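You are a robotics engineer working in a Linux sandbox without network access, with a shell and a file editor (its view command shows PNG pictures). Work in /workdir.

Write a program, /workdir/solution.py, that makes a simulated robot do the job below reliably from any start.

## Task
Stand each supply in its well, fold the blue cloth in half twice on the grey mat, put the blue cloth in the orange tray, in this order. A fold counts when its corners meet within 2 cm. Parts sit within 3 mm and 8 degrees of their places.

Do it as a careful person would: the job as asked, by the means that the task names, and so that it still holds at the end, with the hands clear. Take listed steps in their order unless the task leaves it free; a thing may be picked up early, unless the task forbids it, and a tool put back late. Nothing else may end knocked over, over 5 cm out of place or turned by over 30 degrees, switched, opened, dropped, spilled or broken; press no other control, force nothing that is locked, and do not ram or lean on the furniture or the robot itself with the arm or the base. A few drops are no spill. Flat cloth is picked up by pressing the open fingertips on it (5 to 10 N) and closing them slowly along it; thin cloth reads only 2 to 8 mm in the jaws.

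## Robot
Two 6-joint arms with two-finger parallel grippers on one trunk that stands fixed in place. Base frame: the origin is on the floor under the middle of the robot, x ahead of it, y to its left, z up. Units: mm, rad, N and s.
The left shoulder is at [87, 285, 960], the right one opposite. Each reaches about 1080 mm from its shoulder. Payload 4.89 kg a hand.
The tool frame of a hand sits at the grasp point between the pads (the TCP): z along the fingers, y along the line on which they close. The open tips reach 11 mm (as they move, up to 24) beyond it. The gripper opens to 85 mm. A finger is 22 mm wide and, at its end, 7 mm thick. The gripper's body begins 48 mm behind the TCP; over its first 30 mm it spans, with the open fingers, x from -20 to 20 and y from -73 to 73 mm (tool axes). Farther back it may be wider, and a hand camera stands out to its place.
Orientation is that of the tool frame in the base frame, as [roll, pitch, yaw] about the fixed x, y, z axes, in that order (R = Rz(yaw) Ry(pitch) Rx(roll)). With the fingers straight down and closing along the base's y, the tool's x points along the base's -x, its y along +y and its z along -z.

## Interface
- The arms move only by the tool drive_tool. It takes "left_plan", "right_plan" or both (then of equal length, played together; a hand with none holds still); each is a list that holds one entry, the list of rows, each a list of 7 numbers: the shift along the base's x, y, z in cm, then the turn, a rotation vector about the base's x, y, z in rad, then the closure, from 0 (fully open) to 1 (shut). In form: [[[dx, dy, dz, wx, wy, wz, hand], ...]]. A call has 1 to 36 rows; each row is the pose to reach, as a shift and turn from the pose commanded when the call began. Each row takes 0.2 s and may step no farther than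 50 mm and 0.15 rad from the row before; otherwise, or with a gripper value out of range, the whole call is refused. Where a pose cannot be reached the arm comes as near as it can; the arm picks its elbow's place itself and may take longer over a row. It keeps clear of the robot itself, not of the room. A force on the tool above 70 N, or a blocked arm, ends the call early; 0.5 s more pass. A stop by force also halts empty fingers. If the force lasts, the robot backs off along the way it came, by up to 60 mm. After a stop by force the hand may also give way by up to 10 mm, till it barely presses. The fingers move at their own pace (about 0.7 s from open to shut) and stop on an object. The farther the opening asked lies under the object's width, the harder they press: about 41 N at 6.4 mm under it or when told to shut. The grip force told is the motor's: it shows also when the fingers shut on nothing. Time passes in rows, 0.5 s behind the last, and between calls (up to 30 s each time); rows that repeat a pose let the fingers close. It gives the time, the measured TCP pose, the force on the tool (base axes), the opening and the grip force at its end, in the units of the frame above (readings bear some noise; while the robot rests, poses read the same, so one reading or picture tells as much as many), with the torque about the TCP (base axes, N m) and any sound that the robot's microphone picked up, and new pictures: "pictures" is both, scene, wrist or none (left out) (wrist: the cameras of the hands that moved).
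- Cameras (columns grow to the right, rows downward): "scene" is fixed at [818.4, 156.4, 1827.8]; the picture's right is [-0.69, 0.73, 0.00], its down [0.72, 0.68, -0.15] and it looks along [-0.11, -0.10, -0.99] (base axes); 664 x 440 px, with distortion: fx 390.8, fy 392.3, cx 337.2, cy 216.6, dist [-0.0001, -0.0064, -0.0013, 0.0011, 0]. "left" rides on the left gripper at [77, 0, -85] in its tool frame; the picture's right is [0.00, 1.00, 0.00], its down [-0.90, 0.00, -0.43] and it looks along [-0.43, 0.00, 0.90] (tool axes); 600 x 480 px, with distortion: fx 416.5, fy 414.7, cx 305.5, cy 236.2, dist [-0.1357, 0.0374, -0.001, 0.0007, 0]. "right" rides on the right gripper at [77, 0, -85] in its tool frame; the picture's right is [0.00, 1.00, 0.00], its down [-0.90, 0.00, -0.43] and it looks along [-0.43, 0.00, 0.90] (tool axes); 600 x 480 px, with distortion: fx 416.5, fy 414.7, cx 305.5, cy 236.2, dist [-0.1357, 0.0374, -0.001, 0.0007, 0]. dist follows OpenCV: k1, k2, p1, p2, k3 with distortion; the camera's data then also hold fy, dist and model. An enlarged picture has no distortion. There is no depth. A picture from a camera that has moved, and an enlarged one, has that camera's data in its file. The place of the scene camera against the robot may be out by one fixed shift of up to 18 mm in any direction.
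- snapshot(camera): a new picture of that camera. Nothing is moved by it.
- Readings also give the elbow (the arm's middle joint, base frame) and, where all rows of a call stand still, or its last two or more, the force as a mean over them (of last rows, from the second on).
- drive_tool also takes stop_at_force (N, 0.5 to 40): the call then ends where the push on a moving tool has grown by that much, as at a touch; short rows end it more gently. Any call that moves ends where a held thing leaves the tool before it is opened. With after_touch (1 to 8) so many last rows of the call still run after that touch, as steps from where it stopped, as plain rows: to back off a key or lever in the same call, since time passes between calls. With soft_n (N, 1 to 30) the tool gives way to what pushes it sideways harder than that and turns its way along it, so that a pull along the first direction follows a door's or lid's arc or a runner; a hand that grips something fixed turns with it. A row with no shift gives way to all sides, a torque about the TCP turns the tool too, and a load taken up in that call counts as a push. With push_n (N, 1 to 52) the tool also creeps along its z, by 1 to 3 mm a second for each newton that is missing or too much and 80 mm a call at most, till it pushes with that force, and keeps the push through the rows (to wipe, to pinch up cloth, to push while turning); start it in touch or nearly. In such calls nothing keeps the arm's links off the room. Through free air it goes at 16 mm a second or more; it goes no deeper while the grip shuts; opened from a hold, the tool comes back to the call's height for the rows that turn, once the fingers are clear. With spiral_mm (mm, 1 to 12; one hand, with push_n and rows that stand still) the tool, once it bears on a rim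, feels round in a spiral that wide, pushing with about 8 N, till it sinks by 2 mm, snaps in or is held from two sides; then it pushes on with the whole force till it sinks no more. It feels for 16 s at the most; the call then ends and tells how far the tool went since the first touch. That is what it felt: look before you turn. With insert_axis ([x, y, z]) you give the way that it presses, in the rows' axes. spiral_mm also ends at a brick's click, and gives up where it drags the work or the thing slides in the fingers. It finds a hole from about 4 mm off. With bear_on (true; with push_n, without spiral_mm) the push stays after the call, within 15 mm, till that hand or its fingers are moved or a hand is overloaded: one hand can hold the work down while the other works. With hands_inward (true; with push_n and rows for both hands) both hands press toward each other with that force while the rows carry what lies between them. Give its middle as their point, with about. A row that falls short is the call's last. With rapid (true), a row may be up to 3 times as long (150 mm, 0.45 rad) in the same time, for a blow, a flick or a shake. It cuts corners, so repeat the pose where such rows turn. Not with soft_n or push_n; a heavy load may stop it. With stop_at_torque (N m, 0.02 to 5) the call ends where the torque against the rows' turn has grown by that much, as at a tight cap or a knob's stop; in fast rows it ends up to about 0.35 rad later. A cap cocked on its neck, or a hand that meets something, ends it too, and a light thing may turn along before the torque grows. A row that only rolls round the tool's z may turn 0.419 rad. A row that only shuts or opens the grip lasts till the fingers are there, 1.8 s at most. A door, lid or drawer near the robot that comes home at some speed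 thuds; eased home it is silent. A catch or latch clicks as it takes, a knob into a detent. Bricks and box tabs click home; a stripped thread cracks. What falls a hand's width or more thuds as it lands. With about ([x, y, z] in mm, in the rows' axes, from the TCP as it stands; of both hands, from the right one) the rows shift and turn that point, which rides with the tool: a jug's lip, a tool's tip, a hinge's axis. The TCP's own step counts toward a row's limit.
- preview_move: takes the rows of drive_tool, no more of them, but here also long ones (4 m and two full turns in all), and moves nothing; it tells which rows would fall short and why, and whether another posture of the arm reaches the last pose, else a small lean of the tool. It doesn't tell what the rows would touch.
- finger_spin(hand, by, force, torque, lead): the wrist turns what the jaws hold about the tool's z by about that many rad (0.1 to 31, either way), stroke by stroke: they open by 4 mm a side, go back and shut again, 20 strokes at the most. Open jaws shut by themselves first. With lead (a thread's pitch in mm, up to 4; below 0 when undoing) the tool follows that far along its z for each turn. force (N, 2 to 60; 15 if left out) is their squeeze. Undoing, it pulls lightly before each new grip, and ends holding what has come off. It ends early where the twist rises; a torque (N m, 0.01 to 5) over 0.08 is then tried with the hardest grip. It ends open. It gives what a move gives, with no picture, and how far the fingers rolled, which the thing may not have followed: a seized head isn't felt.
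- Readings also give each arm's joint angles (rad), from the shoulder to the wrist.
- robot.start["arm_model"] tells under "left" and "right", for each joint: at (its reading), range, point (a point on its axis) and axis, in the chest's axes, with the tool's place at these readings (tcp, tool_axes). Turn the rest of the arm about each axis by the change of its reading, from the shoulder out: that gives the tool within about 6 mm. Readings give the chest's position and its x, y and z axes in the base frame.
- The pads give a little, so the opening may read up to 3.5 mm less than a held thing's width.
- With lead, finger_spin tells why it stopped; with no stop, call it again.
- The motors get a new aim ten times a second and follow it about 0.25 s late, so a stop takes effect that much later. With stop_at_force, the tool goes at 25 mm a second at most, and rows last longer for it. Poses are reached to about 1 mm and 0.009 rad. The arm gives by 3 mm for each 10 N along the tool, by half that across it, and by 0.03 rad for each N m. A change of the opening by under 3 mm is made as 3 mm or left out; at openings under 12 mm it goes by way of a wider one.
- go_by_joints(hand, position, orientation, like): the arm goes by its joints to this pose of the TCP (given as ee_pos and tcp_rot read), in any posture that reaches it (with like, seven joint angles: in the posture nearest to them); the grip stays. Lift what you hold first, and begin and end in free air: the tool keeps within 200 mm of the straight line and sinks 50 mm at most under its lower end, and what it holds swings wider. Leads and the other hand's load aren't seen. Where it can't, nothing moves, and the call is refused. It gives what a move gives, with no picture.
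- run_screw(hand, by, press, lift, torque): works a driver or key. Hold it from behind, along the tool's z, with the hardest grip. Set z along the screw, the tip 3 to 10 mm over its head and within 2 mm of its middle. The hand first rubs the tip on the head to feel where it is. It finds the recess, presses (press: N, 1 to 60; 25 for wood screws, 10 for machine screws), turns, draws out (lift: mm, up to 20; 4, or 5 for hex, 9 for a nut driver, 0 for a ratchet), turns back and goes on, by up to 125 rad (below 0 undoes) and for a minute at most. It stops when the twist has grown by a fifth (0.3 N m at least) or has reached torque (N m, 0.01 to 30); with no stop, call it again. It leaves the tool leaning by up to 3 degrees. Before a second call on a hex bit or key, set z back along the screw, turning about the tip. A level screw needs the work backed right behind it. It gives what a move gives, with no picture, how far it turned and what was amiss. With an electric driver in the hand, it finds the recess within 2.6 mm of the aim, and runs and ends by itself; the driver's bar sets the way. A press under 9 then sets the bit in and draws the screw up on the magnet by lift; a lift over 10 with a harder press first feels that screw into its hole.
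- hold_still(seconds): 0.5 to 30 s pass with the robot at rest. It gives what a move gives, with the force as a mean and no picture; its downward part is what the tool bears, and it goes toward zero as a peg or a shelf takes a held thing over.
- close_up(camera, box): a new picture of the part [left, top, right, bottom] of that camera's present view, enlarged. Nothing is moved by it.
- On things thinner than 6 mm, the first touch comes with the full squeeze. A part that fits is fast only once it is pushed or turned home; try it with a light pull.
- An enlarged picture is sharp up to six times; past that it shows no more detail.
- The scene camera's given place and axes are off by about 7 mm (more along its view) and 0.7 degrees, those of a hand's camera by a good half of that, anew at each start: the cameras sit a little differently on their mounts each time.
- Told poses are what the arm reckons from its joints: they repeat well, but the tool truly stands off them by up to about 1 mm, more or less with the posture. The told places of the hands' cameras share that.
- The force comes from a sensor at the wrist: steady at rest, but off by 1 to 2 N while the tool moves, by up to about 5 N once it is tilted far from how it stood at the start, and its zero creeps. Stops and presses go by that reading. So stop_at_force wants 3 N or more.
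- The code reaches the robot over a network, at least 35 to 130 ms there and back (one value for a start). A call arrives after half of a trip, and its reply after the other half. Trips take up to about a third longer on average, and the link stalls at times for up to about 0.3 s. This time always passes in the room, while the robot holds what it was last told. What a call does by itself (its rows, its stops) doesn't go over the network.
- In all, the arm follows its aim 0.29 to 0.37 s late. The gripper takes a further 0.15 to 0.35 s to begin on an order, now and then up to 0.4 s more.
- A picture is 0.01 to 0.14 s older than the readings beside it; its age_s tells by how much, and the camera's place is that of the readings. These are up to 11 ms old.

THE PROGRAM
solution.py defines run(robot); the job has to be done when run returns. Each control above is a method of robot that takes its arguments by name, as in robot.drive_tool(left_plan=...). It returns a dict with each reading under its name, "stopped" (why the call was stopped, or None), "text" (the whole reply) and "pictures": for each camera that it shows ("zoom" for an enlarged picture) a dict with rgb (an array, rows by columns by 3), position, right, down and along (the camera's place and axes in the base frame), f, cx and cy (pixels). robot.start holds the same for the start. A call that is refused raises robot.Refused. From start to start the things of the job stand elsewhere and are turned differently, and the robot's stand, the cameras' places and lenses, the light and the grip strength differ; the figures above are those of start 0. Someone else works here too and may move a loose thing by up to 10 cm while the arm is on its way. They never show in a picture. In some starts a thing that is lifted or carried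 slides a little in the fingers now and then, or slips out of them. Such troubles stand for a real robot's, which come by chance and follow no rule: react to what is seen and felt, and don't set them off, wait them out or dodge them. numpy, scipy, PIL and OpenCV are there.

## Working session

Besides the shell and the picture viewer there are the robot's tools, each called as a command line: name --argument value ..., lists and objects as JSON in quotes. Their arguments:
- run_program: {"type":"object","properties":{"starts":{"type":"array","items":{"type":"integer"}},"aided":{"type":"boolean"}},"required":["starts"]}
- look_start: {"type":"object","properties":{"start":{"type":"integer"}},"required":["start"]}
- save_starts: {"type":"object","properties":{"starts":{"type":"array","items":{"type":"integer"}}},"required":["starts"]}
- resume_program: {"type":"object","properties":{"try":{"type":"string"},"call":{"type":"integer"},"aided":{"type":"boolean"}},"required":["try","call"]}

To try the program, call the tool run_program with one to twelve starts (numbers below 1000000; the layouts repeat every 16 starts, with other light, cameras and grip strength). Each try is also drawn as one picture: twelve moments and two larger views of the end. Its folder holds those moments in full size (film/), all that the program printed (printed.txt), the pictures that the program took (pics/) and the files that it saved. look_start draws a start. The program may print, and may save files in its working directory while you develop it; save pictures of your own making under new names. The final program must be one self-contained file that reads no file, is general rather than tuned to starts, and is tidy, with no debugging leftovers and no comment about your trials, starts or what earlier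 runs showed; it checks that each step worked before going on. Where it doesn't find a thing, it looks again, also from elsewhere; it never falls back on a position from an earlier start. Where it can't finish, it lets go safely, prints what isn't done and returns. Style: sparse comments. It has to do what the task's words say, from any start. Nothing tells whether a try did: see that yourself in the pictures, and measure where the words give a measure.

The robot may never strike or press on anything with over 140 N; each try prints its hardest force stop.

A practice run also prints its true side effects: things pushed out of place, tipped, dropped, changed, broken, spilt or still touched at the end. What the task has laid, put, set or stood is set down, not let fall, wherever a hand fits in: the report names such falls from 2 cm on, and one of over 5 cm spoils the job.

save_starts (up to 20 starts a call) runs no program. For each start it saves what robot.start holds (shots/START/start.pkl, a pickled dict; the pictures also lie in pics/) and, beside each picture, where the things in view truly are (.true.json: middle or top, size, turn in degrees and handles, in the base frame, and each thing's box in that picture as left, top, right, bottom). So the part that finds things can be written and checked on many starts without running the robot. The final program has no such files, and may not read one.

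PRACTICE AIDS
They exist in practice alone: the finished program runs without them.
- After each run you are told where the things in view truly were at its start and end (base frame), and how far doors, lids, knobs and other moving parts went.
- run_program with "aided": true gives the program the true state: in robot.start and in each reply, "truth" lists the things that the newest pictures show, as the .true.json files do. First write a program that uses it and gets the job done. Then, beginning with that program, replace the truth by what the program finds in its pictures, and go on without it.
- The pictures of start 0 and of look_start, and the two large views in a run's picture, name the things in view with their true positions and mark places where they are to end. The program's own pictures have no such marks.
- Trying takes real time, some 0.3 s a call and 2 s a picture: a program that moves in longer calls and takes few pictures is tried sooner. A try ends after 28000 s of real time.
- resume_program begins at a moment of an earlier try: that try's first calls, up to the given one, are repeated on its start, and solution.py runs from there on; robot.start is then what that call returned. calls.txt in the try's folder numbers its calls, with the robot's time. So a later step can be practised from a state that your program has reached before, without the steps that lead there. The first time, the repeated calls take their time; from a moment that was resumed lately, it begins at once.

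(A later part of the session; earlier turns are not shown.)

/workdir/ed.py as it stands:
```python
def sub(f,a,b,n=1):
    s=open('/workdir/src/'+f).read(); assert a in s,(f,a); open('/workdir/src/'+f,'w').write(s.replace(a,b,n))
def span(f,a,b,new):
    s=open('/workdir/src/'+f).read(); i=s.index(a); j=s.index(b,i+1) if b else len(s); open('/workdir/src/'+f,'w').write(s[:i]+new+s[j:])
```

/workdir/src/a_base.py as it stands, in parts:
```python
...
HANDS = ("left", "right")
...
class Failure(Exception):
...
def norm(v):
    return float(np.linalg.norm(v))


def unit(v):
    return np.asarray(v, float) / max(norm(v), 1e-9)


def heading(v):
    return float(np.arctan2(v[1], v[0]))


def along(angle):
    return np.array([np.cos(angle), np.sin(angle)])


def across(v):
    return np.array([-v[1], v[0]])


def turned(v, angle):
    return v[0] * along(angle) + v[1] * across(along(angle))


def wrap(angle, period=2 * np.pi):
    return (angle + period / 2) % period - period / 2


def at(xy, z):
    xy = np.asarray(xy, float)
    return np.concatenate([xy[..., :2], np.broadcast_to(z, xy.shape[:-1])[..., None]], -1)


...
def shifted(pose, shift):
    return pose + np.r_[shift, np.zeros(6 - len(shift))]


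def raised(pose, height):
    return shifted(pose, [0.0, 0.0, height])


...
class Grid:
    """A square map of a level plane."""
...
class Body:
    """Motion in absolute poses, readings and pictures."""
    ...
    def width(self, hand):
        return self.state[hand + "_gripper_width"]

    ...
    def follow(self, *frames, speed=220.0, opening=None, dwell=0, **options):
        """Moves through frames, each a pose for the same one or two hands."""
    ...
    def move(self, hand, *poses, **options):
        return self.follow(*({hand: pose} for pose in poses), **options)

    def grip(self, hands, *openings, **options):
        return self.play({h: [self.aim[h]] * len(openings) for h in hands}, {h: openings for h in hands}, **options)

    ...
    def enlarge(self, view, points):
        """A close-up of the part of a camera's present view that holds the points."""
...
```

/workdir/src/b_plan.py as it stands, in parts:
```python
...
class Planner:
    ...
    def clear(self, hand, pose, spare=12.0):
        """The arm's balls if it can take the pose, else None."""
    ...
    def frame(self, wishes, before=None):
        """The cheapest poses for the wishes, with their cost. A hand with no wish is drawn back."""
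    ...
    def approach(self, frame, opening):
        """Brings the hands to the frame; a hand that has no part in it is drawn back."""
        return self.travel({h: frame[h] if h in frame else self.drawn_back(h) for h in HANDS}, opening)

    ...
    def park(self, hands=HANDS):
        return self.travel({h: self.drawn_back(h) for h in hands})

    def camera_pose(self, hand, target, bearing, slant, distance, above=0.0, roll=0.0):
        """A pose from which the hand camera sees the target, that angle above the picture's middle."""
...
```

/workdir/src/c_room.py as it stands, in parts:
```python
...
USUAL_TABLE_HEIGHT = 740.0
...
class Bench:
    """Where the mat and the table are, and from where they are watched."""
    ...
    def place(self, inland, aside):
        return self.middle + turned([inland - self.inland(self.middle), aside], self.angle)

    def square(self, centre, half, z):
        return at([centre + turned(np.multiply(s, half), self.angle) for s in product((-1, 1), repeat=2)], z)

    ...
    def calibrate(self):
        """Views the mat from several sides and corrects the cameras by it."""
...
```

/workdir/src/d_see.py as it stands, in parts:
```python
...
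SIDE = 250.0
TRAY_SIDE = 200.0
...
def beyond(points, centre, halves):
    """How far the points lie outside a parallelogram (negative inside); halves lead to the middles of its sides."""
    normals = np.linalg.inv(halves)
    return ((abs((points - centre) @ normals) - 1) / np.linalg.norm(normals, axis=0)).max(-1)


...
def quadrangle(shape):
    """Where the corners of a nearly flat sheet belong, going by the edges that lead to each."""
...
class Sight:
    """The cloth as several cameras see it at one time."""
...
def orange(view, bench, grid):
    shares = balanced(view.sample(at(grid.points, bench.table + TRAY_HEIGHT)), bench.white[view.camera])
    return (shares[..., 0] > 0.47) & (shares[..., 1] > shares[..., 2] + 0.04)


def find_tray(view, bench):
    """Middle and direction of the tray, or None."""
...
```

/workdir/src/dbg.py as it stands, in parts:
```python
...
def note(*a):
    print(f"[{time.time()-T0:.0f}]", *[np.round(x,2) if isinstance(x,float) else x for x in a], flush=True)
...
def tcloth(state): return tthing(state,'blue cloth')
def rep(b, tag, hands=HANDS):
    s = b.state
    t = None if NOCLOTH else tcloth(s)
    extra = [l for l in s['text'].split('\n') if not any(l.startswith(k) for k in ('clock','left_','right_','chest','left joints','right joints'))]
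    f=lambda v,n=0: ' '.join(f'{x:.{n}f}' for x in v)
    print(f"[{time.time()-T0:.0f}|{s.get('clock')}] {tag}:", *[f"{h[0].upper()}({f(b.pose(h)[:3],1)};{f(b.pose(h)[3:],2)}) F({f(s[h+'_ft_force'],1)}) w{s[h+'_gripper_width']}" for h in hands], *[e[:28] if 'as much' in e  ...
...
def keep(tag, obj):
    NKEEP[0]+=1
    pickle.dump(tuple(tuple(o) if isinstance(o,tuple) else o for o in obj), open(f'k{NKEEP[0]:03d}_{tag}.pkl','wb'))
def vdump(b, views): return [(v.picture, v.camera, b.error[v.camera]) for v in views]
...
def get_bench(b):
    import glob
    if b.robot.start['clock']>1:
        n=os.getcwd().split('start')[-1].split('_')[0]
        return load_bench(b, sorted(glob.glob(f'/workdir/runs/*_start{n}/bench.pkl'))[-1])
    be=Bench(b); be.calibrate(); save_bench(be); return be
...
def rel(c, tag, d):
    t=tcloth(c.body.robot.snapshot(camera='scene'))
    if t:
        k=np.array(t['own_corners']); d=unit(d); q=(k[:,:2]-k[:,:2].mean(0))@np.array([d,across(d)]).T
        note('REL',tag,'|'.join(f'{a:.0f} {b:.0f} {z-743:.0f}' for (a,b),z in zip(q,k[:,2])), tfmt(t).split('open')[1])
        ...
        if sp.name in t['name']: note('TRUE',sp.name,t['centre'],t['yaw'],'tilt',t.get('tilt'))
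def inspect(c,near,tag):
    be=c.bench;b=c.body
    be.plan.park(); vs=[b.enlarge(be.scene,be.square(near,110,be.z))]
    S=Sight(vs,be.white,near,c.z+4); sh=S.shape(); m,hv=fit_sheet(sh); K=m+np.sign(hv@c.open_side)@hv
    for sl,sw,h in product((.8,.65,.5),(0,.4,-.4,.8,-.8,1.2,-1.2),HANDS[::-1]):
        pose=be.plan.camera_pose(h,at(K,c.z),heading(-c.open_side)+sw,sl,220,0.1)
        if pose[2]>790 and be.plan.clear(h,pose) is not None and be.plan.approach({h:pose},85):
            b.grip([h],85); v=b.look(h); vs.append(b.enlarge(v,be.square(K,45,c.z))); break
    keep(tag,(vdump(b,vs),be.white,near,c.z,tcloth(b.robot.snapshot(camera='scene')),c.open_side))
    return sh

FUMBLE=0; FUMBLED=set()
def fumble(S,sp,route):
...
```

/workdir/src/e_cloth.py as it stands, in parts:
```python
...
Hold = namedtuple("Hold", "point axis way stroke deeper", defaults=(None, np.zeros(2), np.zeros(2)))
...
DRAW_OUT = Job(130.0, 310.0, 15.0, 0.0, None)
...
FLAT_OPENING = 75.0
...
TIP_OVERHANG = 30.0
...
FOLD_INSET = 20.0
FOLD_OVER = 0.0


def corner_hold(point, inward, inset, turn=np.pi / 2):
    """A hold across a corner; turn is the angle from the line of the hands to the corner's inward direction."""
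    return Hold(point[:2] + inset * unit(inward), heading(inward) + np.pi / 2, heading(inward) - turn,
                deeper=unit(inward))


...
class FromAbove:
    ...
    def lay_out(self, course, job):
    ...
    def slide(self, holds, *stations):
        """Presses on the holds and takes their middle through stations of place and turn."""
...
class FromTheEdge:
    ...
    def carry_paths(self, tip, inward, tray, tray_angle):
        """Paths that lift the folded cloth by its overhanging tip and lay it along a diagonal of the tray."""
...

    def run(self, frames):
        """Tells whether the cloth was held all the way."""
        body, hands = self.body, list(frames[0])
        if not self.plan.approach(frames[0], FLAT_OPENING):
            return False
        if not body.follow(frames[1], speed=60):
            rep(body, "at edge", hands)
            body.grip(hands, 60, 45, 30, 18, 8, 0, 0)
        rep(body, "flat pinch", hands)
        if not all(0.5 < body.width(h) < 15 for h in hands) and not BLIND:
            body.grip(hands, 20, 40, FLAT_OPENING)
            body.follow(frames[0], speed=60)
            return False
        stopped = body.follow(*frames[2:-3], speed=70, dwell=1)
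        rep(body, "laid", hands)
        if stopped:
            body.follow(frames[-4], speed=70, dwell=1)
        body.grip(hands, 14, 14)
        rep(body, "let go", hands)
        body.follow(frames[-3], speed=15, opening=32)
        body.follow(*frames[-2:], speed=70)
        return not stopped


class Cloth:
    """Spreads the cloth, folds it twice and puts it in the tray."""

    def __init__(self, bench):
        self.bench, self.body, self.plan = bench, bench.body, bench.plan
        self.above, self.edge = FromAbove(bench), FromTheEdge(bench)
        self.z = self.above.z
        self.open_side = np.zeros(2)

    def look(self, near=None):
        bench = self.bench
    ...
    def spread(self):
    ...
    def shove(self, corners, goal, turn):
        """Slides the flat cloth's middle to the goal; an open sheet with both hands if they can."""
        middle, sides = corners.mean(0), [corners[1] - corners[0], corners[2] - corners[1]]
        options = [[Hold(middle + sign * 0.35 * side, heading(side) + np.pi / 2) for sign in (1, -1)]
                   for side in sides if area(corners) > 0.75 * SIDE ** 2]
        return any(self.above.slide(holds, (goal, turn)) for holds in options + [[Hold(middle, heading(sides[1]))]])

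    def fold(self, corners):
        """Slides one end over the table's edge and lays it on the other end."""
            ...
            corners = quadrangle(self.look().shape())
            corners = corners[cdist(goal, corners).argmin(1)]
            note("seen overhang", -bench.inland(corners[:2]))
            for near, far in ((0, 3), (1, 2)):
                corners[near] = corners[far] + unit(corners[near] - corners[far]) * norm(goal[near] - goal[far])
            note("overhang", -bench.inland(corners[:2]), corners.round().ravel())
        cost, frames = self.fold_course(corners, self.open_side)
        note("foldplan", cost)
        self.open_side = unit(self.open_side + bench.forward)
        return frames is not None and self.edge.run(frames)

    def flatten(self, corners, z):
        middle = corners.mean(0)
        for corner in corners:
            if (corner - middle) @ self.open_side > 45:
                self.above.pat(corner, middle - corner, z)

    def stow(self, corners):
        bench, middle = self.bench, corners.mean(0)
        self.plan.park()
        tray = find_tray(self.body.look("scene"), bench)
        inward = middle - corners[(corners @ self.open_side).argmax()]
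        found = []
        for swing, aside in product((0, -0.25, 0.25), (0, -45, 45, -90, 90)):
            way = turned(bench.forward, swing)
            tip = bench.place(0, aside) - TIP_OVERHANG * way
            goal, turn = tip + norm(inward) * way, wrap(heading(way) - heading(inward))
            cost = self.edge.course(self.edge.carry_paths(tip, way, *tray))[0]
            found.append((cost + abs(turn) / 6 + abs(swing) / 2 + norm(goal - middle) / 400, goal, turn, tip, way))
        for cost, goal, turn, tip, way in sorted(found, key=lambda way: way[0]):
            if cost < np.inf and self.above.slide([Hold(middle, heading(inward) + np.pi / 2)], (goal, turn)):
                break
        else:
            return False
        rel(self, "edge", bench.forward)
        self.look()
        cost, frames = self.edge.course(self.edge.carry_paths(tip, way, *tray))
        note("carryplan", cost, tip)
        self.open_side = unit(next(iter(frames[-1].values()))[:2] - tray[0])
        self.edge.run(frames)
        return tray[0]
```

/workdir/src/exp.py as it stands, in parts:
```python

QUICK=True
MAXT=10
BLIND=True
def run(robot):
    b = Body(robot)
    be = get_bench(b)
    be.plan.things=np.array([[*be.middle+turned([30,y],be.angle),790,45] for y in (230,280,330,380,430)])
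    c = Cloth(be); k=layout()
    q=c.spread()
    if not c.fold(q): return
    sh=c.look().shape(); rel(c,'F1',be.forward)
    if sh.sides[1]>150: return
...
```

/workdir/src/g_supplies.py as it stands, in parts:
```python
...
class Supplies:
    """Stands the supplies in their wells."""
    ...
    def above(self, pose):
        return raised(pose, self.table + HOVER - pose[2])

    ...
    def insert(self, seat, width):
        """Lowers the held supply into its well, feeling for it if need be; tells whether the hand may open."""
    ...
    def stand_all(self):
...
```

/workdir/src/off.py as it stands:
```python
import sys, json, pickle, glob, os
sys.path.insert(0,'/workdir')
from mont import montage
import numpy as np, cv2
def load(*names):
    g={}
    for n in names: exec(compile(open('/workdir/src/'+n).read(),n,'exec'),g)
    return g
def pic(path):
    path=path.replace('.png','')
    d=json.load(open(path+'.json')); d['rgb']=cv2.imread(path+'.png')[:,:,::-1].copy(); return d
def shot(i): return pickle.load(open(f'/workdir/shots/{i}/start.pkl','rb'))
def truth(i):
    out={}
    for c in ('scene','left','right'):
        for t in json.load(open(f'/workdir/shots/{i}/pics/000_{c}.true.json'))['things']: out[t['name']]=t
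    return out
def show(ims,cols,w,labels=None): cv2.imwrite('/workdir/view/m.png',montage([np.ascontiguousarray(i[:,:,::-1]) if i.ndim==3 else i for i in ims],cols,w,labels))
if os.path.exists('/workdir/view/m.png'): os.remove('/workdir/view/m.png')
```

```bash
cd /workdir && cat src/f_find.py src/g_supplies.py
```

```text
# ---------------------------------------------------------------- seeing the supplies

# Hue (None for white), height at which the fingertips take it, its side as pairs of height and half width,
# the levels of that profile that show as edges, and half its length if it is a block.
Supply = namedtuple("Supply", "name hue grip profile edges half_length", defaults=((-1,), None))
SUPPLIES = (
    Supply("alcohol bottle", None, 45.0, ((0, 19), (68, 19), (80, 18.5), (87, 10.5), (104, 10)), (-1, -1, 2)),
    Supply("glue stick", 275.0, 54.0, ((0, 12.3), (20, 12.3), (20.5, 13), (72.5, 13), (73, 12.2), (88, 12.4))),
    Supply("dust brush", 46.0, 30.0, ((0, 9.5), (49, 9.5), (50, 7), (61, 7), (78, 7.9)), (-1, 1, 0)),
    Supply("scouring block", 135.0, 33.0, ((0, 12), (60, 12)), half_length=23.0),
    Supply("grease pot", 3.0, 31.0, ((0, 15.6), (7, 15.3), (8, 16), (42, 16), (43, 15.3), (46, 15.3), (47, 15.8), (56, 15.8))))
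RIM_HEIGHT = 30.0
WELL_FLOOR = 8.0
RIM_EDGES = (1.2, 4.2)

# The middle of a thing, its direction, how well it matched and, if it lies, the height of its axis.
Spot = namedtuple("Spot", "point angle score lying", defaults=(0.0,))


def height(supply):
    return supply.profile[-1][0]


def radius(supply):
    return max(half for _, half in supply.profile)


def section(supply, half):
    """The outline of a standing supply where it has that half width."""
    if supply.half_length is None:
        return half * along(np.linspace(0, 2 * np.pi, 48, endpoint=False)).T
    return np.array([(1, 1), (-1, 1), (-1, -1), (1, -1)]) * [supply.half_length + half - radius(supply), half]


def standing_outlines(supply):
    return [(z, section(supply, half)) for z, half in (supply.profile[level] for level in supply.edges)]


def rim_outlines(supply):
    return [(RIM_HEIGHT, section(supply, radius(supply) + more)) for more in RIM_EDGES]


def lying_outlines(supply):
    """For each way to lie: the height of the axis, and the outline with its height. The top points along x."""
    side = np.array(supply.profile, float) - [height(supply) / 2, 0]
    half = radius(supply)
    ways = [(half, half, 1.0)] if supply.half_length is None else [
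        (half, 2 * half, supply.half_length / half), (supply.half_length, 2 * supply.half_length, 1.0)]
    return [(axis, [(z, np.vstack([side * [1, wide], side[::-1] * [1, -wide]]))]) for axis, z, wide in ways]


def edge_field(view, grid, z):
    """The edges that the view shows on a level, as complex numbers with twice the angle of their normals."""
    points = at(grid.points, z)
    rows, columns = np.gradient(cv2.GaussianBlur(np.log(view.sample(points) + 25), (0, 0), 1.1), axis=(0, 1))
    edges = ((columns + 1j * rows) ** 2).mean(-1)
    return view.shows(points, 8) * edges / (ndimage.maximum_filter(abs(edges), 5) + 1e-4)


def outline_match(field, outline):
    """For each cell, how much of the outline (in cells) around it runs along edges."""
    reach = int(abs(outline).max()) + 2
    kernel = np.zeros((2 * reach + 1,) * 2, complex)
    for a, b in zip(outline, np.roll(outline, -1, 0)):
        points = reach + np.linspace(a, b, int(2 * norm(b - a)) + 2)
        for cells in (np.int32(points) + corner for corner in product((0, 1), repeat=2)):
            weights = (1 - abs(points - cells)).prod(1) * np.sqrt(norm(b - a)) / len(points)
            np.add.at(kernel, (cells[:, 1], cells[:, 0]), -weights * np.exp(2j * heading(b - a)))
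    kernel /= abs(kernel).sum()
    return sum(cv2.filter2D(np.float32(part(field)), -1, np.float32(part(kernel)), borderType=cv2.BORDER_CONSTANT)
               for part in (np.real, np.imag))


def best_match(views, grid, floor, outlines, angles, weight=1.0):
    """The spot where the outlines, each at its height over the floor, fit all views best."""
    fields = [[edge_field(view, grid, floor + z) for z, _ in outlines] for view in views]
    spots = []
    for angle in angles:
        axes = np.array([along(angle), across(along(angle))]) @ grid.axes.T / grid.step
        scores = [np.mean([outline_match(field, outline @ axes) for field, (_, outline) in zip(levels, outlines)], 0)
                  for levels in fields]
        scores[1:] = [cv2.dilate(score, np.ones((9, 9))) for score in scores[1:]]
        score = weight * np.prod(np.maximum(scores, 0.02), 0) ** (1 / len(views))
        cell = np.unravel_index(score.argmax(), score.shape)
        spots.append(Spot(grid.points[cell], angle, float(score[cell])))
    return max(spots, key=lambda spot: spot.score)


def coloured(supply, views, whites, grid, z, bright=0.8):
    """The share of the views that show the supply's colour near each cell."""
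    points, total, count = at(grid.points, z), 0, 0
    for view in views:
        rgb = cv2.blur(view.sample(points), (3, 3)) / whites[view.camera]
        hue, saturation, value = cv2.split(cv2.cvtColor(np.float32(rgb), cv2.COLOR_RGB2HSV))
        if supply.hue is None:
            mask = (saturation < 0.33) & (value > bright)
        else:
            mask = (saturation > 0.42) & (value > 0.2) & (abs(wrap(hue - supply.hue, 360)) < 22)
        total, count = total + ndimage.maximum_filter(mask, int(8 / grid.step)), count + view.shows(points)
    return total / np.maximum(count, 1)


def best_lying(supply, views, bench, grid, angles, weight=1.0):
    weight = weight * coloured(supply, views, bench.white, grid, bench.table + 20, bright=1.7)
    return max((best_match(views, grid, bench.table, outlines, angles, weight)._replace(lying=axis)
                for axis, outlines in lying_outlines(supply)), key=lambda spot: spot.score)


def top_first(supply, view, spot, table):
    """The lying supply's spot with its direction toward the top, going by how its width changes."""
    levels, halves = np.array(supply.profile).T
    stations, outward = np.arange(2, levels[-1] - 1.9, 0.25), np.arange(halves.min() - 2, halves.max() + 2, 0.1)
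    axis = spot.point + np.outer(stations - levels[-1] / 2, along(spot.angle))
    widths = 0
    for sign in (1, -1):
        strip = view.sample(at(axis[:, None] + np.outer(sign * outward, across(along(spot.angle))), table + spot.lying))
        strip = np.log(strip + 25) if supply.hue is None else balanced(strip + 10, np.ones(3))
        widths += outward[(ndimage.gaussian_filter(strip, (3, 3, 0), (0, 1, 0)) ** 2).sum(-1).argmax(1)]
    misses = [np.abs(miss - np.median(miss)).clip(max=1.2).mean()
              for miss in np.array([widths, widths[::-1]]) - 2 * np.interp(stations, levels, halves)]
    note("ends", np.array(misses))
    return spot._replace(angle=spot.angle + np.pi * np.argmin(misses))


# ---------------------------------------------------------------- handling the supplies

HOVER = 135.0
# The gripper as boxes: from and to what distance behind the fingertips, half width, and spread beyond the pads.
GRIPPER_BOXES = np.array([(0, 18, 11, 9), (18, 36, 14, 18), (36, 100, 20, 34), (100, 200, 60, 30)], float)


def surface(supply, point, angle=0.0):
    """Points on a supply that stands with its foot at the point."""
    heights, halves = np.array(supply.profile).T
    rim = section(supply, halves[0])
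    rim = np.vstack([np.linspace(a, b, 5) for a, b in zip(rim, np.roll(rim, 1, 0))]) if len(rim) == 4 else rim[::3]
    rim = rim @ [along(angle), across(along(angle))]
    return point + np.vstack([at(rim * np.interp(z, heights, halves) / halves[0], z) for z in np.linspace(0, heights[-1], 9)])


def finger_room(pose, opening, points):
    """The least distance from the gripper to the points."""
    x, y, z = ((points - pose[:3]) @ tool_frame(pose)[1]).T[..., None]
    start, end, half, spread = GRIPPER_BOXES.T
    outside = [abs(x) - half, abs(y) - opening / 2 - spread, np.maximum(start + z, -z - end)]
    return float(np.max(outside, 0).min(initial=np.inf))


class Supplies:
    """Stands the supplies in their wells."""

    def __init__(self, bench):
        self.bench, self.body, self.plan = bench, bench.body, bench.plan
        self.table = bench.table
        self.spots, self.wells, self.done = {}, {}, set()
        self.tries = dict.fromkeys(SUPPLIES, 0)
        self.mistakes = {supply: [] for supply in SUPPLIES}
        self.grid = self.hand = None

    def find_area(self):
        """Settles on the part of the table where the coloured supplies are, and on the hand that is nearer."""
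        bench = self.bench
        self.plan.park()
        view, grid = self.body.look("scene"), Grid(bench.middle, 700, 3.0, bench.angle)
        on_table = (bench.inland(grid.points) > -10) & (bench.inland(grid.points) < 450)
        found = [grid.points[blob].mean(0) for supply in SUPPLIES if supply.hue and supply.hue > 90
                 for blob in blobs(on_table & (coloured(supply, [view], bench.white, grid, self.table + 30) > 0))[:1]]
        if not found:
            raise Failure("the supplies were not found")
        side = np.sign((np.mean(found, 0) - bench.middle) @ across(bench.forward))
        self.centre = bench.place(170, side * 340)
        self.grid = Grid(self.centre, 290, 1.0, bench.angle)
        self.hand = min(HANDS, key=lambda h: norm(self.centre - self.body.arm[h].base[:2]))

    def overview(self, tries):
        body, target = self.body, at(self.centre, self.table)
        area = self.bench.square(self.centre, 270, self.table + 50)
        posts = sorted(self.bench.lookouts(self.hand, self.centre, (0.35, 0.5, 0.62)), key=lambda post: post[0])
        if not any(self.plan.approach({self.hand: pose}, FULL_OPENING) for _, pose, _ in posts[2 * tries % 7:]):
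            raise Failure("the hand cannot look at the supplies")
        views = [body.look(self.hand), body.enlarge(self.bench.scene, area)]
        keep("sup", (vdump(body, views), self.bench.white, self.centre, self.table, body.robot.snapshot(camera="scene").get("truth")))
        return views

    def survey(self, tries):
        """Finds the wells, and each supply in its well or outside."""
        views, grid = self.overview(tries), self.grid
        turns = {supply: np.arange(0, np.pi, 0.08) if supply.half_length else [0.0] for supply in SUPPLIES}
        self.wells = self.wells or {s: best_match(views, grid, self.table, rim_outlines(s), turns[s]) for s in SUPPLIES}
        apart = {s: np.linalg.norm(grid.points - well.point, axis=-1) for s, well in self.wells.items()}
        free = np.min(list(apart.values()), 0) > 35
        self.done = set()
        for supply in SUPPLIES:
            outlines = standing_outlines(supply)
            doubt = (self.bench.inland(grid.points) > 0) * 1.0
            for point in self.mistakes[supply]:
                doubt[np.linalg.norm(grid.points - point, axis=-1) < 15] *= 0.6
            weight = doubt * coloured(supply, views, self.bench.white, grid, self.table + 0.6 * height(supply))
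            inside = best_match(views, grid, self.table + WELL_FLOOR, outlines, [self.wells[supply].angle], weight * (apart[supply] < 5))
            self.spots[supply] = best_match(views, grid, self.table, outlines, turns[supply], weight * free)
            if inside.score > max(self.spots[supply].score, 0.12):
                self.done.add(supply)
            elif self.spots[supply].score < 0.25 or self.tries[supply]:
                lying = best_lying(supply, views, self.bench, grid, np.arange(0, 2 * np.pi, 0.12), doubt)
                note("lying", supply.name, lying)
                self.spots[supply] = max(self.spots[supply], lying, key=lambda spot: spot.score)
            note("spot", supply.name, "in", inside.score, "out", self.spots[supply].score, self.spots[supply].point, "well", self.wells[supply].point, self.wells[supply].score)
        self.plan.things = np.array([[*self.foot(s)[:2], z, max(radius(s), s.half_length or 0) + 12] for s in SUPPLIES
                                     for z in self.table + np.linspace(15, height(s) - 10, 3)
                                     if s in self.done or not self.spots[s].lying]).reshape(-1, 4)

    def foot(self, supply):
        if supply in self.done:
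            return at(self.wells[supply].point, self.table + WELL_FLOOR)
        return at(self.spots[supply].point, self.table)

    def others(self, supply):
        return np.vstack([surface(s, self.foot(s), (self.wells if s in self.done else self.spots)[s].angle)
                          for s in SUPPLIES if s is not supply])

    def holds(self, supply, spot, tilt):
        """Cost, pose and width of the ways to hold the supply where it stands at the spot."""
        points, arm = self.others(supply), self.body.arm[self.hand]
        count = 4 if supply.half_length else 24
        for k in range(count):
            width = 2 * (supply.half_length if supply.half_length and k % 2 else radius(supply))
            yaw = spot.angle + 2 * np.pi * k / count
            pose = arm.unwound(make_pose(at(spot.point, self.table + supply.grip + 11 * abs(tilt)), yaw, tilt * along(yaw)))
            pose[:2] += 10 * pose[4:]
            room = finger_room(pose, width + 14, points)
            if room > 0 and all(arm.spare(raised(pose, z)) > 10 for z in (0, 120)):
                swing = wrap(yaw - heading(spot.point - arm.base[:2]))
                yield 8 / min(room, 15) + abs(swing) / 8 + abs(tilt), pose, width

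    def route(self, supply, start, end):
        """Cost and poses of the lowest clear way for the held supply."""
        points = self.others(supply)
        reach = np.hypot(radius(supply), supply.half_length or 0)
        fronts = [[]] + [[shifted(end, sign * 60 * self.bench.forward)] for sign in (-1, 1)]
        for lift, via in product((48, 72, 100, 122), fronts):
            poses = [raised(pose, lift) for pose in (start, *via, end)]
            way = np.vstack([np.linspace(a, b, 12) for a, b in zip(poses, poses[1:])])
            tall = points[points[:, 2] > self.table + lift - 11, :2]
            if (cdist(way[:, :2], tall).min(initial=np.inf) > reach + 4
                    and all(finger_room(pose, 2 * reach, points) > 6 and self.body.arm[self.hand].spare(pose) > 5 for pose in way)):
                return lift / 50 + abs(end[3] - start[3]) / 8, poses
        return np.inf, None

    def course(self, supply):
        """Cost, first pose, last pose and width of the best way to take the supply to its well."""
        for tilt in (0.0, 0.15, 0.3, 0.5):
            ends = [sorted(self.holds(supply, spot, tilt), key=lambda hold: hold[0])[:4]
                    for spot in (self.spots[supply], self.wells[supply])]
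            found = [(a[0] + b[0] + self.route(supply, a[1], b[1])[0], a[1], b[1], a[2]) for a, b in product(*ends) if a[2] == b[2]]
            if found and min(way[0] for way in found) < np.inf:
                return min(found, key=lambda way: way[0])
        return np.inf, None, None, None

    def above(self, pose):
        return raised(pose, self.table + HOVER - pose[2])

    def look_closely(self, pose, opening, spot, outlines):
        """Finds the outlines again from just above the pose; None if they are not near the spot."""
        body, hand = self.body, self.hand
        if not self.plan.approach({hand: self.above(pose)}, opening):
            return None
        body.grip([hand], opening)
        view = body.look(hand)
        angles = spot.angle + (np.arange(-0.14, 0.15, 0.007) if len(outlines[0][1]) == 4 else np.zeros(1))
        grid = Grid(spot.point, 42, 0.25)
        found = best_match([view], grid, self.table, outlines, angles, np.linalg.norm(grid.points - spot.point, axis=-1) < 12)
        keep("near", (vdump(body, [view]), found, outlines, self.table))
        note("close", found.point, found.angle, found.score, found.point - spot.point, "yaw", pose[3])
        return found if found.score > 0.21 and norm(found.point - spot.point) < 7 else None

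    def lower(self, pose):
        """Lowers the hand toward the pose till it touches."""
        self.body.move(self.hand, raised(pose, -3), speed=25, stop_at_force=5)
        rep(self.body, "lower", [self.hand])

    def holding(self, width):
        return width - 6 < self.body.width(self.hand) < width + 3

    def take(self, pose, width, clearance):
        """Comes down to the pose, slowly over the last clearance, and grips; tells whether it holds the supply."""
        body, hand = self.body, self.hand
        body.move(hand, raised(pose, clearance), speed=100)
        if body.move(hand, pose, speed=25, stop_at_force=4):
            body.move(hand, pose, speed=15, stop_at_force=5)
        if body.aim[hand][2] < pose[2] + 7:
            body.grip([hand], width + 6, width, width - 8, 0)
        rep(body, "gripped", [hand])
        return self.holding(width)

    def let_go(self, width):
        body, hand = self.body, self.hand
        body.grip([hand], width + 5, width + 14)
        body.move(hand, self.above(body.aim[hand]), speed=120)

    def insert(self, seat, width):
        """Lowers the held supply into its well, feeling for it if need be; tells whether the hand may open."""
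        body, hand = self.body, self.hand
        self.lower(seat)
        for search in ({}, {"spiral_mm": 6}, None):
            if body.pose(hand)[2] < seat[2] + 10 or not self.holding(width):
                return True
            if search is not None:
                body.grip([hand], *[0] * 8, push_n=8, insert_axis=[0, 0, -1], **search)
                rep(body, "push " + str(search), [hand])
        return False

    def transfer(self, supply, start, end, width):
        """Takes the supply to its well, or back if it does not go in."""
        body, hand, opening = self.body, self.hand, width + 14
        well = self.look_closely(end, opening, self.wells[supply], rim_outlines(supply)) or self.wells[supply]
        spot = self.look_closely(start, opening, self.spots[supply], standing_outlines(supply))
        if spot is None:
            note("MISTAKE")
            return self.mistakes[supply].append(self.spots[supply].point)
        start, end = (shifted(pose, [*(new.point - old.point), 0, new.angle - old.angle]) for pose, new, old
                      in ((start, spot, self.spots[supply]), (end, well, self.wells[supply])))
        route = self.route(supply, start, end)[1]
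        if route is None:
            return
        if self.take(start, width, height(supply) - supply.grip + 12):
            stopped = fumble(self, supply, route) or body.move(hand, *route, speed=90, dwell=1)
            rep(body, "carried", [hand]); tsup(body, supply)
            if self.holding(width) and (stopped or not self.insert(raised(end, WELL_FLOOR), width)):
                note("BACK")
                body.move(hand, *route[0 if stopped else -1::-1], speed=90)
                self.lower(start)
        self.let_go(width)
        tsup(body, supply)

    def look_down(self, supply):
        """Finds a lying supply again from straight above it; None if it is not there."""
        spot, bench = self.spots[supply], self.bench
        for _ in range(3):
            aimed, straight = spot.point, heading(spot.point - self.body.arm[self.hand].base[:2])
            poses = [self.plan.camera_pose(self.hand, at(aimed, self.table), straight + swing, slant, 270)
                     for slant, swing in product((0.0, 0.15, 0.3, 0.45), (0, 0.8, -0.8, 1.6, -1.6, 2.4, -2.4))]
            if not any(self.plan.approach({self.hand: pose}, FULL_OPENING) for pose in poses):
                return None
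            view = self.body.look(self.hand)
            spot = best_lying(supply, [view], bench, Grid(aimed, 130, 1.0), np.arange(0, 2 * np.pi, 0.07))
            note("down", spot)
            if norm(spot.point - aimed) < 20:
                break
        if spot.score < 0.28:
            return None
        view = self.body.enlarge(view, at([spot.point + s * height(supply) * 0.7 * along(spot.angle) for s in (1, -1)], self.table + 15))
        spot = best_lying(supply, [view], bench, Grid(spot.point, 60, 0.4), spot.angle + np.arange(-0.06, 0.07, 0.015))
        keep("down", (vdump(self.body, [view]), self.bench.white, supply.name, self.table, self.body.robot.snapshot(camera="scene").get("truth"), spot))
        note("fine", spot); tsup(self.body, supply)
        return spot if supply.half_length else top_first(supply, view, spot, self.table)

    def righting(self, supply, spot, opening, swing):
        """Poses that take a lying supply to a free place and raise its top by the angle swing."""
        arm, top = self.body.arm[self.hand], along(spot.angle)
        drawn = {OTHER[self.hand]: self.plan.drawn_back(OTHER[self.hand])}
        points = np.vstack([self.others(supply)] + [at(well.point + rim_outlines(s)[1][1], self.table + RIM_HEIGHT - 3)
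                                                    for s, well in self.wells.items()])
        places = [self.centre + turned(shift, self.bench.angle) for shift in product((-90, -50), range(-100, 201, 30))]
        places = sorted(places, key=lambda p: norm(p - spot.point) - 10 * min(cdist([p], points[:, :2]).min(), 100))[:3]
        tips = max(spot.lying - 9, 9) if swing else 5 + (0, 0, 16, 30)[self.tries[supply] % 4]
        holds = product((0.6, 0.8, 0.45, 0.95), (-8,)) if swing else product((0.0, 0.4, -0.4), (-5, -18, 10, 22))
        for (tilt, shift), flip in product(holds, (0, np.pi)):
            out = supply.grip + shift - height(supply) / 2
            first = arm.unwound(make_pose(at(spot.point + out * top, self.table + tips), spot.angle + flip, -tilt * top))
            if finger_room(first, opening, points) < 0 or self.plan.clear(self.hand, first) is None:
                continue
            for turn, place in product((0, 0.8, -0.8, 1.6, -1.6, 2.4, -2.4), places):
                then = turned(top, turn)
                end = at(place, supply.grip + shift) if swing else at(place + out * then, 5)
                last = make_pose(end + [0, 0, self.table], first[3] + turn, (swing - tilt) * then)
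                poses = [first, self.above(first), self.above(last), raised(last, 45), last]
                if finger_room(last, opening, points) > 5 and all(
                        self.plan.passable({**drawn, self.hand: a}, {**drawn, self.hand: b}) for a, b in zip(poses, poses[1:])):
                    return poses
        return None

    def set_upright(self, supply):
        """Stands a lying supply on the table; from the rack or a tight place it is first laid in the open."""
        body, hand, spot = self.body, self.hand, self.look_down(supply)
        if spot is None:
            note("MISTAKE")
            return self.mistakes[supply].append(self.spots[supply].point)
        width = 2 * (radius(supply) + (supply.half_length or spot.lying) - spot.lying)
        axis = spot.point + np.outer([-0.5, 0, 0.5], height(supply) * along(spot.angle))
        level = cdist(axis, [well.point for well in self.wells.values()]).min() > 48
        poses = level and self.righting(supply, spot, width + 14, np.pi / 2) or self.righting(supply, spot, width + 14, 0.0)
        note("righting", level, poses and (poses[0], poses[-1]))
        if poses and self.plan.approach({hand: poses[1]}, width + 14):
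            if self.take(poses[0], width, 50) and not body.move(hand, *poses[1:-1], speed=90, dwell=1):
                tsup(body, supply)
                self.lower(raised(poses[-1], -8))
            self.let_go(width)
            tsup(body, supply)

    def stand_all(self):
        self.find_area()
        for tries in range(len(SUPPLIES) + MAXS):
            self.survey(tries - len(self.done) - (tries > 0))
            courses = {supply: (0.0,) if self.spots[supply].lying else self.course(supply)
                       for supply in SUPPLIES if supply not in self.done}
            if not courses:
                note("ALL DONE")
                return
            supply = min(courses, key=lambda s: courses[s][0] + self.tries[s])
            self.tries[supply] += 1
            note("COURSE", supply.name, courses[supply][0])
            if self.spots[supply].lying:
                self.set_upright(supply)
            elif courses[supply][0] < np.inf:
                self.transfer(supply, *courses[supply][1:])
```

```bash
cd /workdir && cat kv.py && ls runs/037_start*/k*_tray.pkl && python3 kv.py 4 400 '037_start*/k*_tray.pkl@1' && for r in runs/037_start*; do tail -1 $r/log.txt | cut -c1-150; done; for r in runs/040_start*; do tail -1 $r/log.txt | cut -c1-50; done
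```

```text
# show views saved in keep() pickles: kv.py COLS W glob...
import sys; sys.path.insert(0,'/workdir/src')
from off import *
ims=[];lab=[]
for pat in sys.argv[3:]:
    pat,*sel=pat.split('@')
    for f in sorted(glob.glob('/workdir/runs/'+pat))[:int(sel[1]) if len(sel)>1 else None]:
        d=pickle.load(open(f,'rb')); vs=d[0] if isinstance(d,tuple) else d
        for i,v in enumerate(vs):
            if sel and sel[0] and str(i) not in sel[0]: continue
            ims.append(v[0]['rgb'][::-1,::-1] if v[0]['down'][2]>.3 else v[0]['rgb']); lab.append(f.split('start')[1][:-4])
show(ims,int(sys.argv[1]),int(sys.argv[2]),lab)
runs/037_start0/k012_tray.pkl
runs/037_start10/k010_tray.pkl
runs/037_start11/k012_tray.pkl
runs/037_start13/k014_tray.pkl
runs/037_start5/k013_tray.pkl
runs/037_start8/k017_tray.pkl
runs/037_start9/k017_tray.pkl
[881] REL P3 -5 -3 10|-1 4 7|2 1 6|3 -2 2  0.27 gaps 9 5 11 4 9 9
[693] REL P3 -2 2 9|-1 -3 2|3 -3 5|-1 3 6  0.27 gaps 9 7 3 5 8 7
[744] REL P3 1 2 9|-3 -2 2|-2 -2 4|4 1 6  0.27 gaps 9 7 4 2 7 9
[889] REL P3 -2 1 2|-13 7 7|11 -3 6|3 -4 8  0.27 gaps 14 8 9 26 14 19
[445|188.9] TT: L(552.1 199.1 761.8;-1.41 1.39 0.27) F(-1.0 -0.2 -0.8) w74.9 R(553.0 -80.6 760.9;1.76 1.38 0.32) F(-1.5 -5.0 0.0) w75.1 stops so far: 
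<run_path>.Failure: the cloth could not be spread
[336|133.0] TT: L(557.4 118.9 758.5;-1.55 1.40 0.00) F(2.2 1.1 1.1) w75.2 R(558.7 -116.5 751.9;1.56 1.41 0.00) F(-3.1 -0.9 2.2) w75.2 left hand out of
<run_path>.Failure: the cloth could not be spread
[803] REL P3 3 2 8|-0 2 2|-2 -5 9|-1 1 9  0.27 gaps 7 6 4 10 8 7
[387|154.9] TT: L(555.1 52.9 801.2;-1.74 1.39 -0.29) F(3.4 5.3 -0.3) w75.2 R(554.4 -156.7 794.7;-1.77 1.39 -0.33) F(3.2 -3.7 -6.7) w75.2 left hand out
[1031] REL P3 4 -11 2|2 -8 11|-2 10 2|-3 9 4  0.26 gaps 9 2 21 21 21 20
[1002] REL P3 0 2 4|5 -2 2|-3 -7 6|-2 7 5  0.27 gaps 6 15 6 11 10 12
[308] ALL DONE
[320] ALL DONE
[345] ALL DONE
[361] ALL DONE
[347] ALL DONE
[324] ALL DONE
[357] ALL DONE
[402] MISTAKE
```

View /workdir/view/m.png

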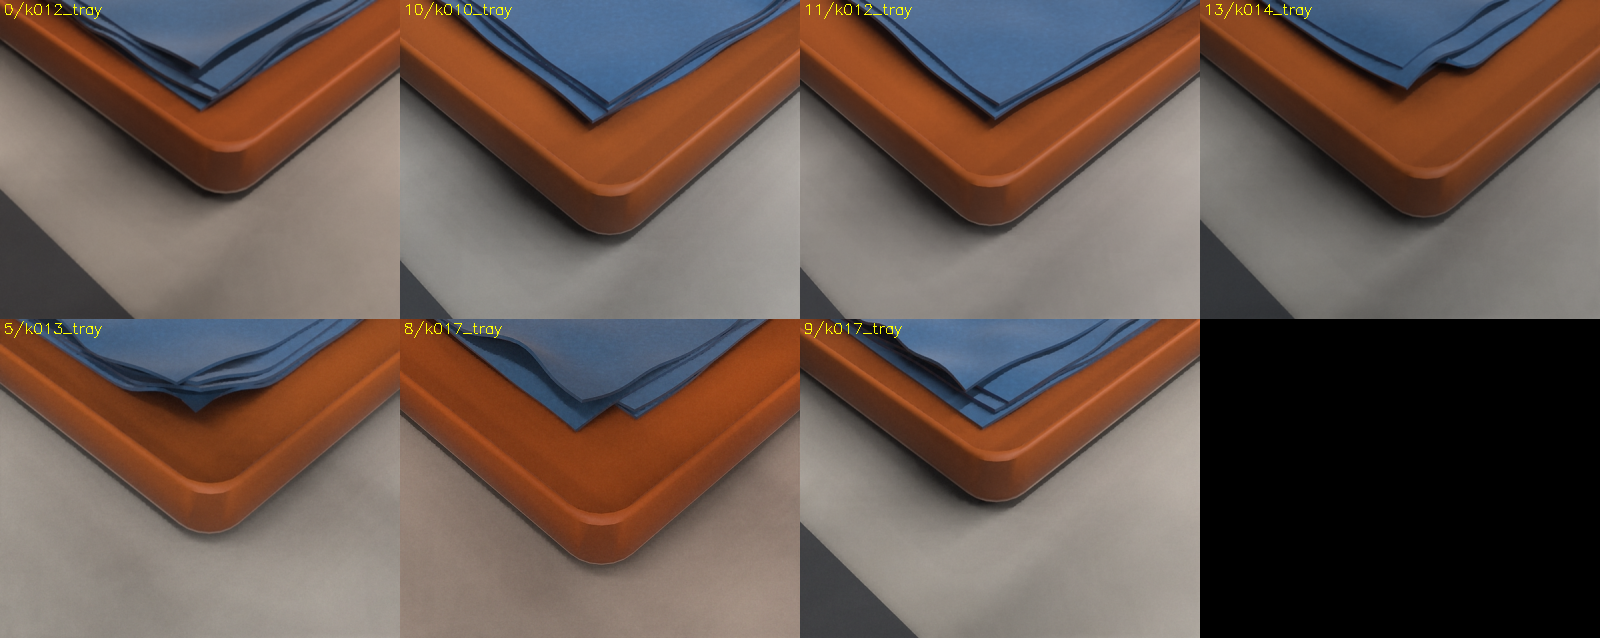

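```bash
cd /workdir && cp src/e_cloth.py src/old6_e_cloth.py && cat ed.py && cat > /tmp/e1.py <<'EOF'
import sys; sys.path.insert(0,'/workdir')
from ed import *
f='e_cloth.py'
span(f,'    def run(self, frames):','class Cloth:','''    def bite(self, frames):
        """Shuts the fingers on the overhang; lets go again unless all hold it flat."""
        body, hands = self.body, list(frames[0])
        if not self.plan.approach(frames[0], FLAT_OPENING):
            return False
        if not body.follow(frames[1], speed=60):
            rep(body, "at edge", hands)
            if body.grip(hands, 60, 45, 30, 18, 8, 0, 0):
                body.grip(hands, 0, 0)
        rep(body, "flat pinch", hands)
        if all(0.5 < body.width(h) < 12 for h in hands):
            return True
        note("MISSED")
        body.grip(hands, 20, 40, FLAT_OPENING)
        body.follow(frames[0], speed=60)
        return False

    def carry(self, frames):
        for first in range(0, len(frames), 1 if False else len(frames)):
            if self.body.follow(*frames, speed=70, dwell=1):
                rep(self.body, "STOPPED", frames[0])
                self.body.follow(frames[-1], speed=70, dwell=1)

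    def lay(self, frames):
        """Follows the frames, of which the last three let go and withdraw."""
        body, hands = self.body, list(frames[0])
        self.carry(frames[:-3])
        rep(body, "laid", hands)
        body.grip(hands, 14, 14)
        body.follow(frames[-3], speed=15, opening=32)
        body.follow(*frames[-2:], speed=70)


''')
sub(f,'''        for first in range(0, len(frames), 1 if False else len(frames)):
            if self.body.follow(*frames, speed=70, dwell=1):
                rep(self.body, "STOPPED", frames[0])
                self.body.follow(frames[-1], speed=70, dwell=1)
''','''        if self.body.follow(*frames, speed=70, dwell=1):
            rep(self.body, "STOPPED", frames[0])
            self.body.follow(frames[-1], speed=70, dwell=1)
''')
sub(f,'''        self.open_side = unit(self.open_side + bench.forward)
        return frames is not None and self.edge.run(frames)
''','''        if not (frames and self.edge.bite(frames)):
            self.shove(corners, corners.mean(0) + 60 * bench.forward, 0.0)
            return False
        self.edge.lay(frames[2:])
        self.open_side = unit(self.open_side + bench.forward)
        return True
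''')
span(f,'    def stow(self, corners):',None,'''    def tray(self):
        for withdraw in (self.plan.park, self.bench.stand_back, self.plan.park):
            withdraw()
            tray = find_tray(self.body.look("scene"), self.bench)
            if tray:
                return tray
        raise Failure("the tray was not found")

    def stow(self, corners):
        """Slides the open corner over the table's edge, lifts the cloth by it and lays it in the tray."""
        bench, middle, tray = self.bench, corners.mean(0), self.tray()
        inward = middle - corners[(corners @ self.open_side).argmax()]
        found = []
        for swing, aside in product((0, -0.25, 0.25), (0, -45, 45, -90, 90)):
            way = turned(bench.forward, swing)
            tip = bench.place(0, aside) - TIP_OVERHANG * way
            goal, turn = tip + norm(inward) * way, wrap(heading(way) - heading(inward))
            cost = self.edge.course(self.edge.carry_paths(tip, way, *tray))[0]
            found.append((cost + abs(turn) / 6 + abs(swing) / 2 + norm(goal - middle) / 400, goal, turn, tip, way))
        for cost, goal, turn, tip, way in sorted(found, key=lambda way: way[0]):
            if cost < np.inf and self.above.slide([Hold(middle, heading(inward) + np.pi / 2)], (goal, turn)):
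                break
        else:
            raise Failure("the tray is out of reach")
        self.open_side = -way
        rel(self, "edge", bench.forward)
        corners = quadrangle(self.look().shape())
        note("tip", tip, corners[(corners @ way).argmin()], way)
        frames = self.edge.course(self.edge.carry_paths(tip, way, *tray))[1]
        if not (frames and self.edge.bite(frames)):
            self.above.slide([Hold(goal, heading(way) + np.pi / 2)], (goal + 80 * bench.forward, 0.0))
            return False
        self.edge.carry(frames[2:5])
        self.open_side = unit(next(iter(frames[-1].values()))[:2] - tray[0])
        shift = tray_shift(self.body.look("scene"), bench, *tray)
        note("tray shift", shift)
        self.edge.lay([{h: shifted(pose, shift) for h, pose in frame.items()} for frame in frames[4:]])
        return True

    def neat(self, shape, folds):
        """The corners of the cloth if it has the outline that goes with so many good folds, else None."""
        excess = shape.sides - FOLDED_SIDES[folds]
        note("NEAT", folds, excess.round(1), round(shape.fill, 3))
        return quadrangle(shape) if -15 < excess.min() and excess.max() < 25 and shape.fill > 0.8 else None

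    def from_above(self, near):
        """The cloth's shape as the scene camera sees it with the arms drawn back."""
        self.plan.park()
        view = self.body.enlarge(self.bench.scene, self.bench.square(near, 330, self.z))
        sight = Sight([view], self.bench.white, near, self.z + 4)
        if not sight.views:
            raise Failure("the cloth was not found")
        return sight.shape()

    def settled(self):
        """Tells whether the cloth lies folded in the tray; if not, it is brought back to the mat."""
        centre, angle = self.tray()
        halves = np.array([along(angle), across(along(angle))]) * TRAY_SIDE / 2
        shape = self.from_above((centre + self.bench.middle) / 2)
        rel(self, 'TRAY', self.open_side)
        if beyond(shape.outline, centre, halves).max() < -4 and self.neat(shape, 2) is not None:
            self.flatten(quadrangle(shape), self.z + 5)
            rel(self, 'P3', self.open_side)
            inspect(self, shape.centre, 'tray')
            return True
        self.fetch(shape, lambda point: abs(beyond(point, centre, halves)))
        return False

    def fetch(self, shape, room):
        """Pinches the cloth up where there is room, near its open corner, and lays it on the mat."""
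        holds = [corner_hold(point, shape.outline.mean(0) - point, 34) for point in shape.outline[::12]]
        holds.sort(key=lambda hold: -10 * min(room(hold.point), 40) - hold.point @ self.open_side)
        course = next(filter(None, (self.above.course([hold], DRAW_OUT) for hold in holds)), None)
        if course:
            self.above.lay_out(course, DRAW_OUT)

    def fold_and_stow(self):
        """Goes on from what each step has left; a fold that is not neat is spread out again."""
        for _ in range(MAXF):
            corners = self.neat(self.look().shape(), self.folds) if self.folds else None
            if self.folds: rel(self, f'F{self.folds}', self.bench.forward)
            if corners is None:
                self.folds, self.open_side = 0, np.zeros(2)
                corners = self.spread()
            self.flatten(corners, self.z + 3 * (self.folds - 1))
            if self.folds: rel(self, f'P{self.folds}', self.bench.forward); inspect(self, corners.mean(0), f'f{self.folds}')
            if self.folds < 2:
                self.folds += self.fold(corners)
            elif self.stow(corners):
                if self.settled():
                    return
                self.folds = 0
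        raise Failure("the folds did not come out neat")
''')
sub(f,'''        self.open_side = np.zeros(2)

    def look''','''        self.folds, self.open_side = 0, np.zeros(2)

    def look''')
sub(f,'FOLD_OVER = 0.0\n','FOLD_OVER = 0.0\nFOLDED_SIDES = {1: (SIDE, SIDE / 2), 2: (SIDE / 2, SIDE / 2)}\n')
open('/workdir/src/d_see.py','a').write('''

def tray_shift(view, bench, centre, angle):
    """The least shift of the tray that accounts for all that shows of it."""
    grid = Grid(centre, 230, 2.0, angle)
    size = int(TRAY_SIDE / grid.step) + 7
    inside = cv2.boxFilter(np.float32(orange(view, bench, grid)), -1, (size, size), normalize=False, borderType=cv2.BORDER_CONSTANT)
    shifts = grid.points[inside > inside.max() - 30] - centre
    return shifts[np.linalg.norm(shifts, axis=1).argmin()]
''')
span('dbg.py','def inspect(','FUMBLE=0','''MAXF=12
def inspect(c,near,tag):
    be=c.bench;b=c.body
    vs=[]
    hs=sorted(HANDS,key=lambda h:norm(near-b.arm[h].base[:2]))
    for sl,sw,h in product((0.,.15,.3),(0,.4,-.4,.8,-.8),hs):
        pose=be.plan.camera_pose(h,at(near,c.z),be.angle+sw,sl,300,0.12)
        if be.plan.clear(h,pose) is not None and be.plan.approach({h:pose},85):
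            b.grip([h],85); v=b.look(h); vs.append(b.enlarge(v,be.square(near,(90,140) if tag=='f1' else 95,c.z))); break
    keep(tag,(vdump(b,vs),be.white,near,c.z,tcloth(b.robot.snapshot(camera='scene')),c.open_side))

''')
open('/workdir/src/h_run.py','w').write('''

# ---------------------------------------------------------------- the job

def let_go(body):
    """Sets down whatever a hand still holds."""
    for hand in HANDS:
        if body.opening[hand] == 0 and body.width(hand) > 0.5:
            body.move(hand, raised(body.aim[hand], min(USUAL_TABLE_HEIGHT + 10 - body.aim[hand][2], 0)), stop_at_force=5)
            body.grip([hand], body.width(hand) + 16)
            body.move(hand, raised(body.aim[hand], 110))


def run(robot):
    body, bench = Body(robot), None
    steps = ["standing the supplies in their wells", "folding the cloth twice", "putting the cloth in the tray"]
    undone = steps
    try:
        bench = Bench(body)
        bench.calibrate()
        supplies, cloth = Supplies(bench), Cloth(bench)
        supplies.stand_all()
        try:
            cloth.fold_and_stow()
        finally:
            undone = steps[1 + (cloth.folds == 2):]
        undone = steps[:1]
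        supplies.stand_all()
        print("Done: the supplies stand in their wells and the cloth lies folded in the tray.")
    except (Failure, robot.Refused) as reason:
        print(f"Not done: {', '.join(undone)} ({reason}).")
        let_go(body)
    if bench:
        bench.plan.park()
''')
open('/workdir/src/exp.py','w').write('''
QUICK=True
MAXT=20
MAXF=7
def run(robot):
    b = Body(robot)
    be = get_bench(b)
    be.plan.things=np.array([[*be.middle+turned([30,y],be.angle),790,45] for y in (230,280,330,380,430)])
    Cloth(be).fold_and_stow()
    be.plan.park()
''')
EOF
python3 /tmp/e1.py && ./build.sh a_base.py b_plan.py c_room.py d_see.py e_cloth.py f_find.py g_supplies.py dbg.py exp.py logwrap.py; python3 -m pyflakes solution.py 2>&1 | head
```

```text
def sub(f,a,b,n=1):
    s=open('/workdir/src/'+f).read(); assert a in s,(f,a); open('/workdir/src/'+f,'w').write(s.replace(a,b,n))
def span(f,a,b,new):
    s=open('/workdir/src/'+f).read(); i=s.index(a); j=s.index(b,i+1) if b else len(s); open('/workdir/src/'+f,'w').write(s[:i]+new+s[j:])
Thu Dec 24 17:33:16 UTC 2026
python3.13: No module named pyflakes
```

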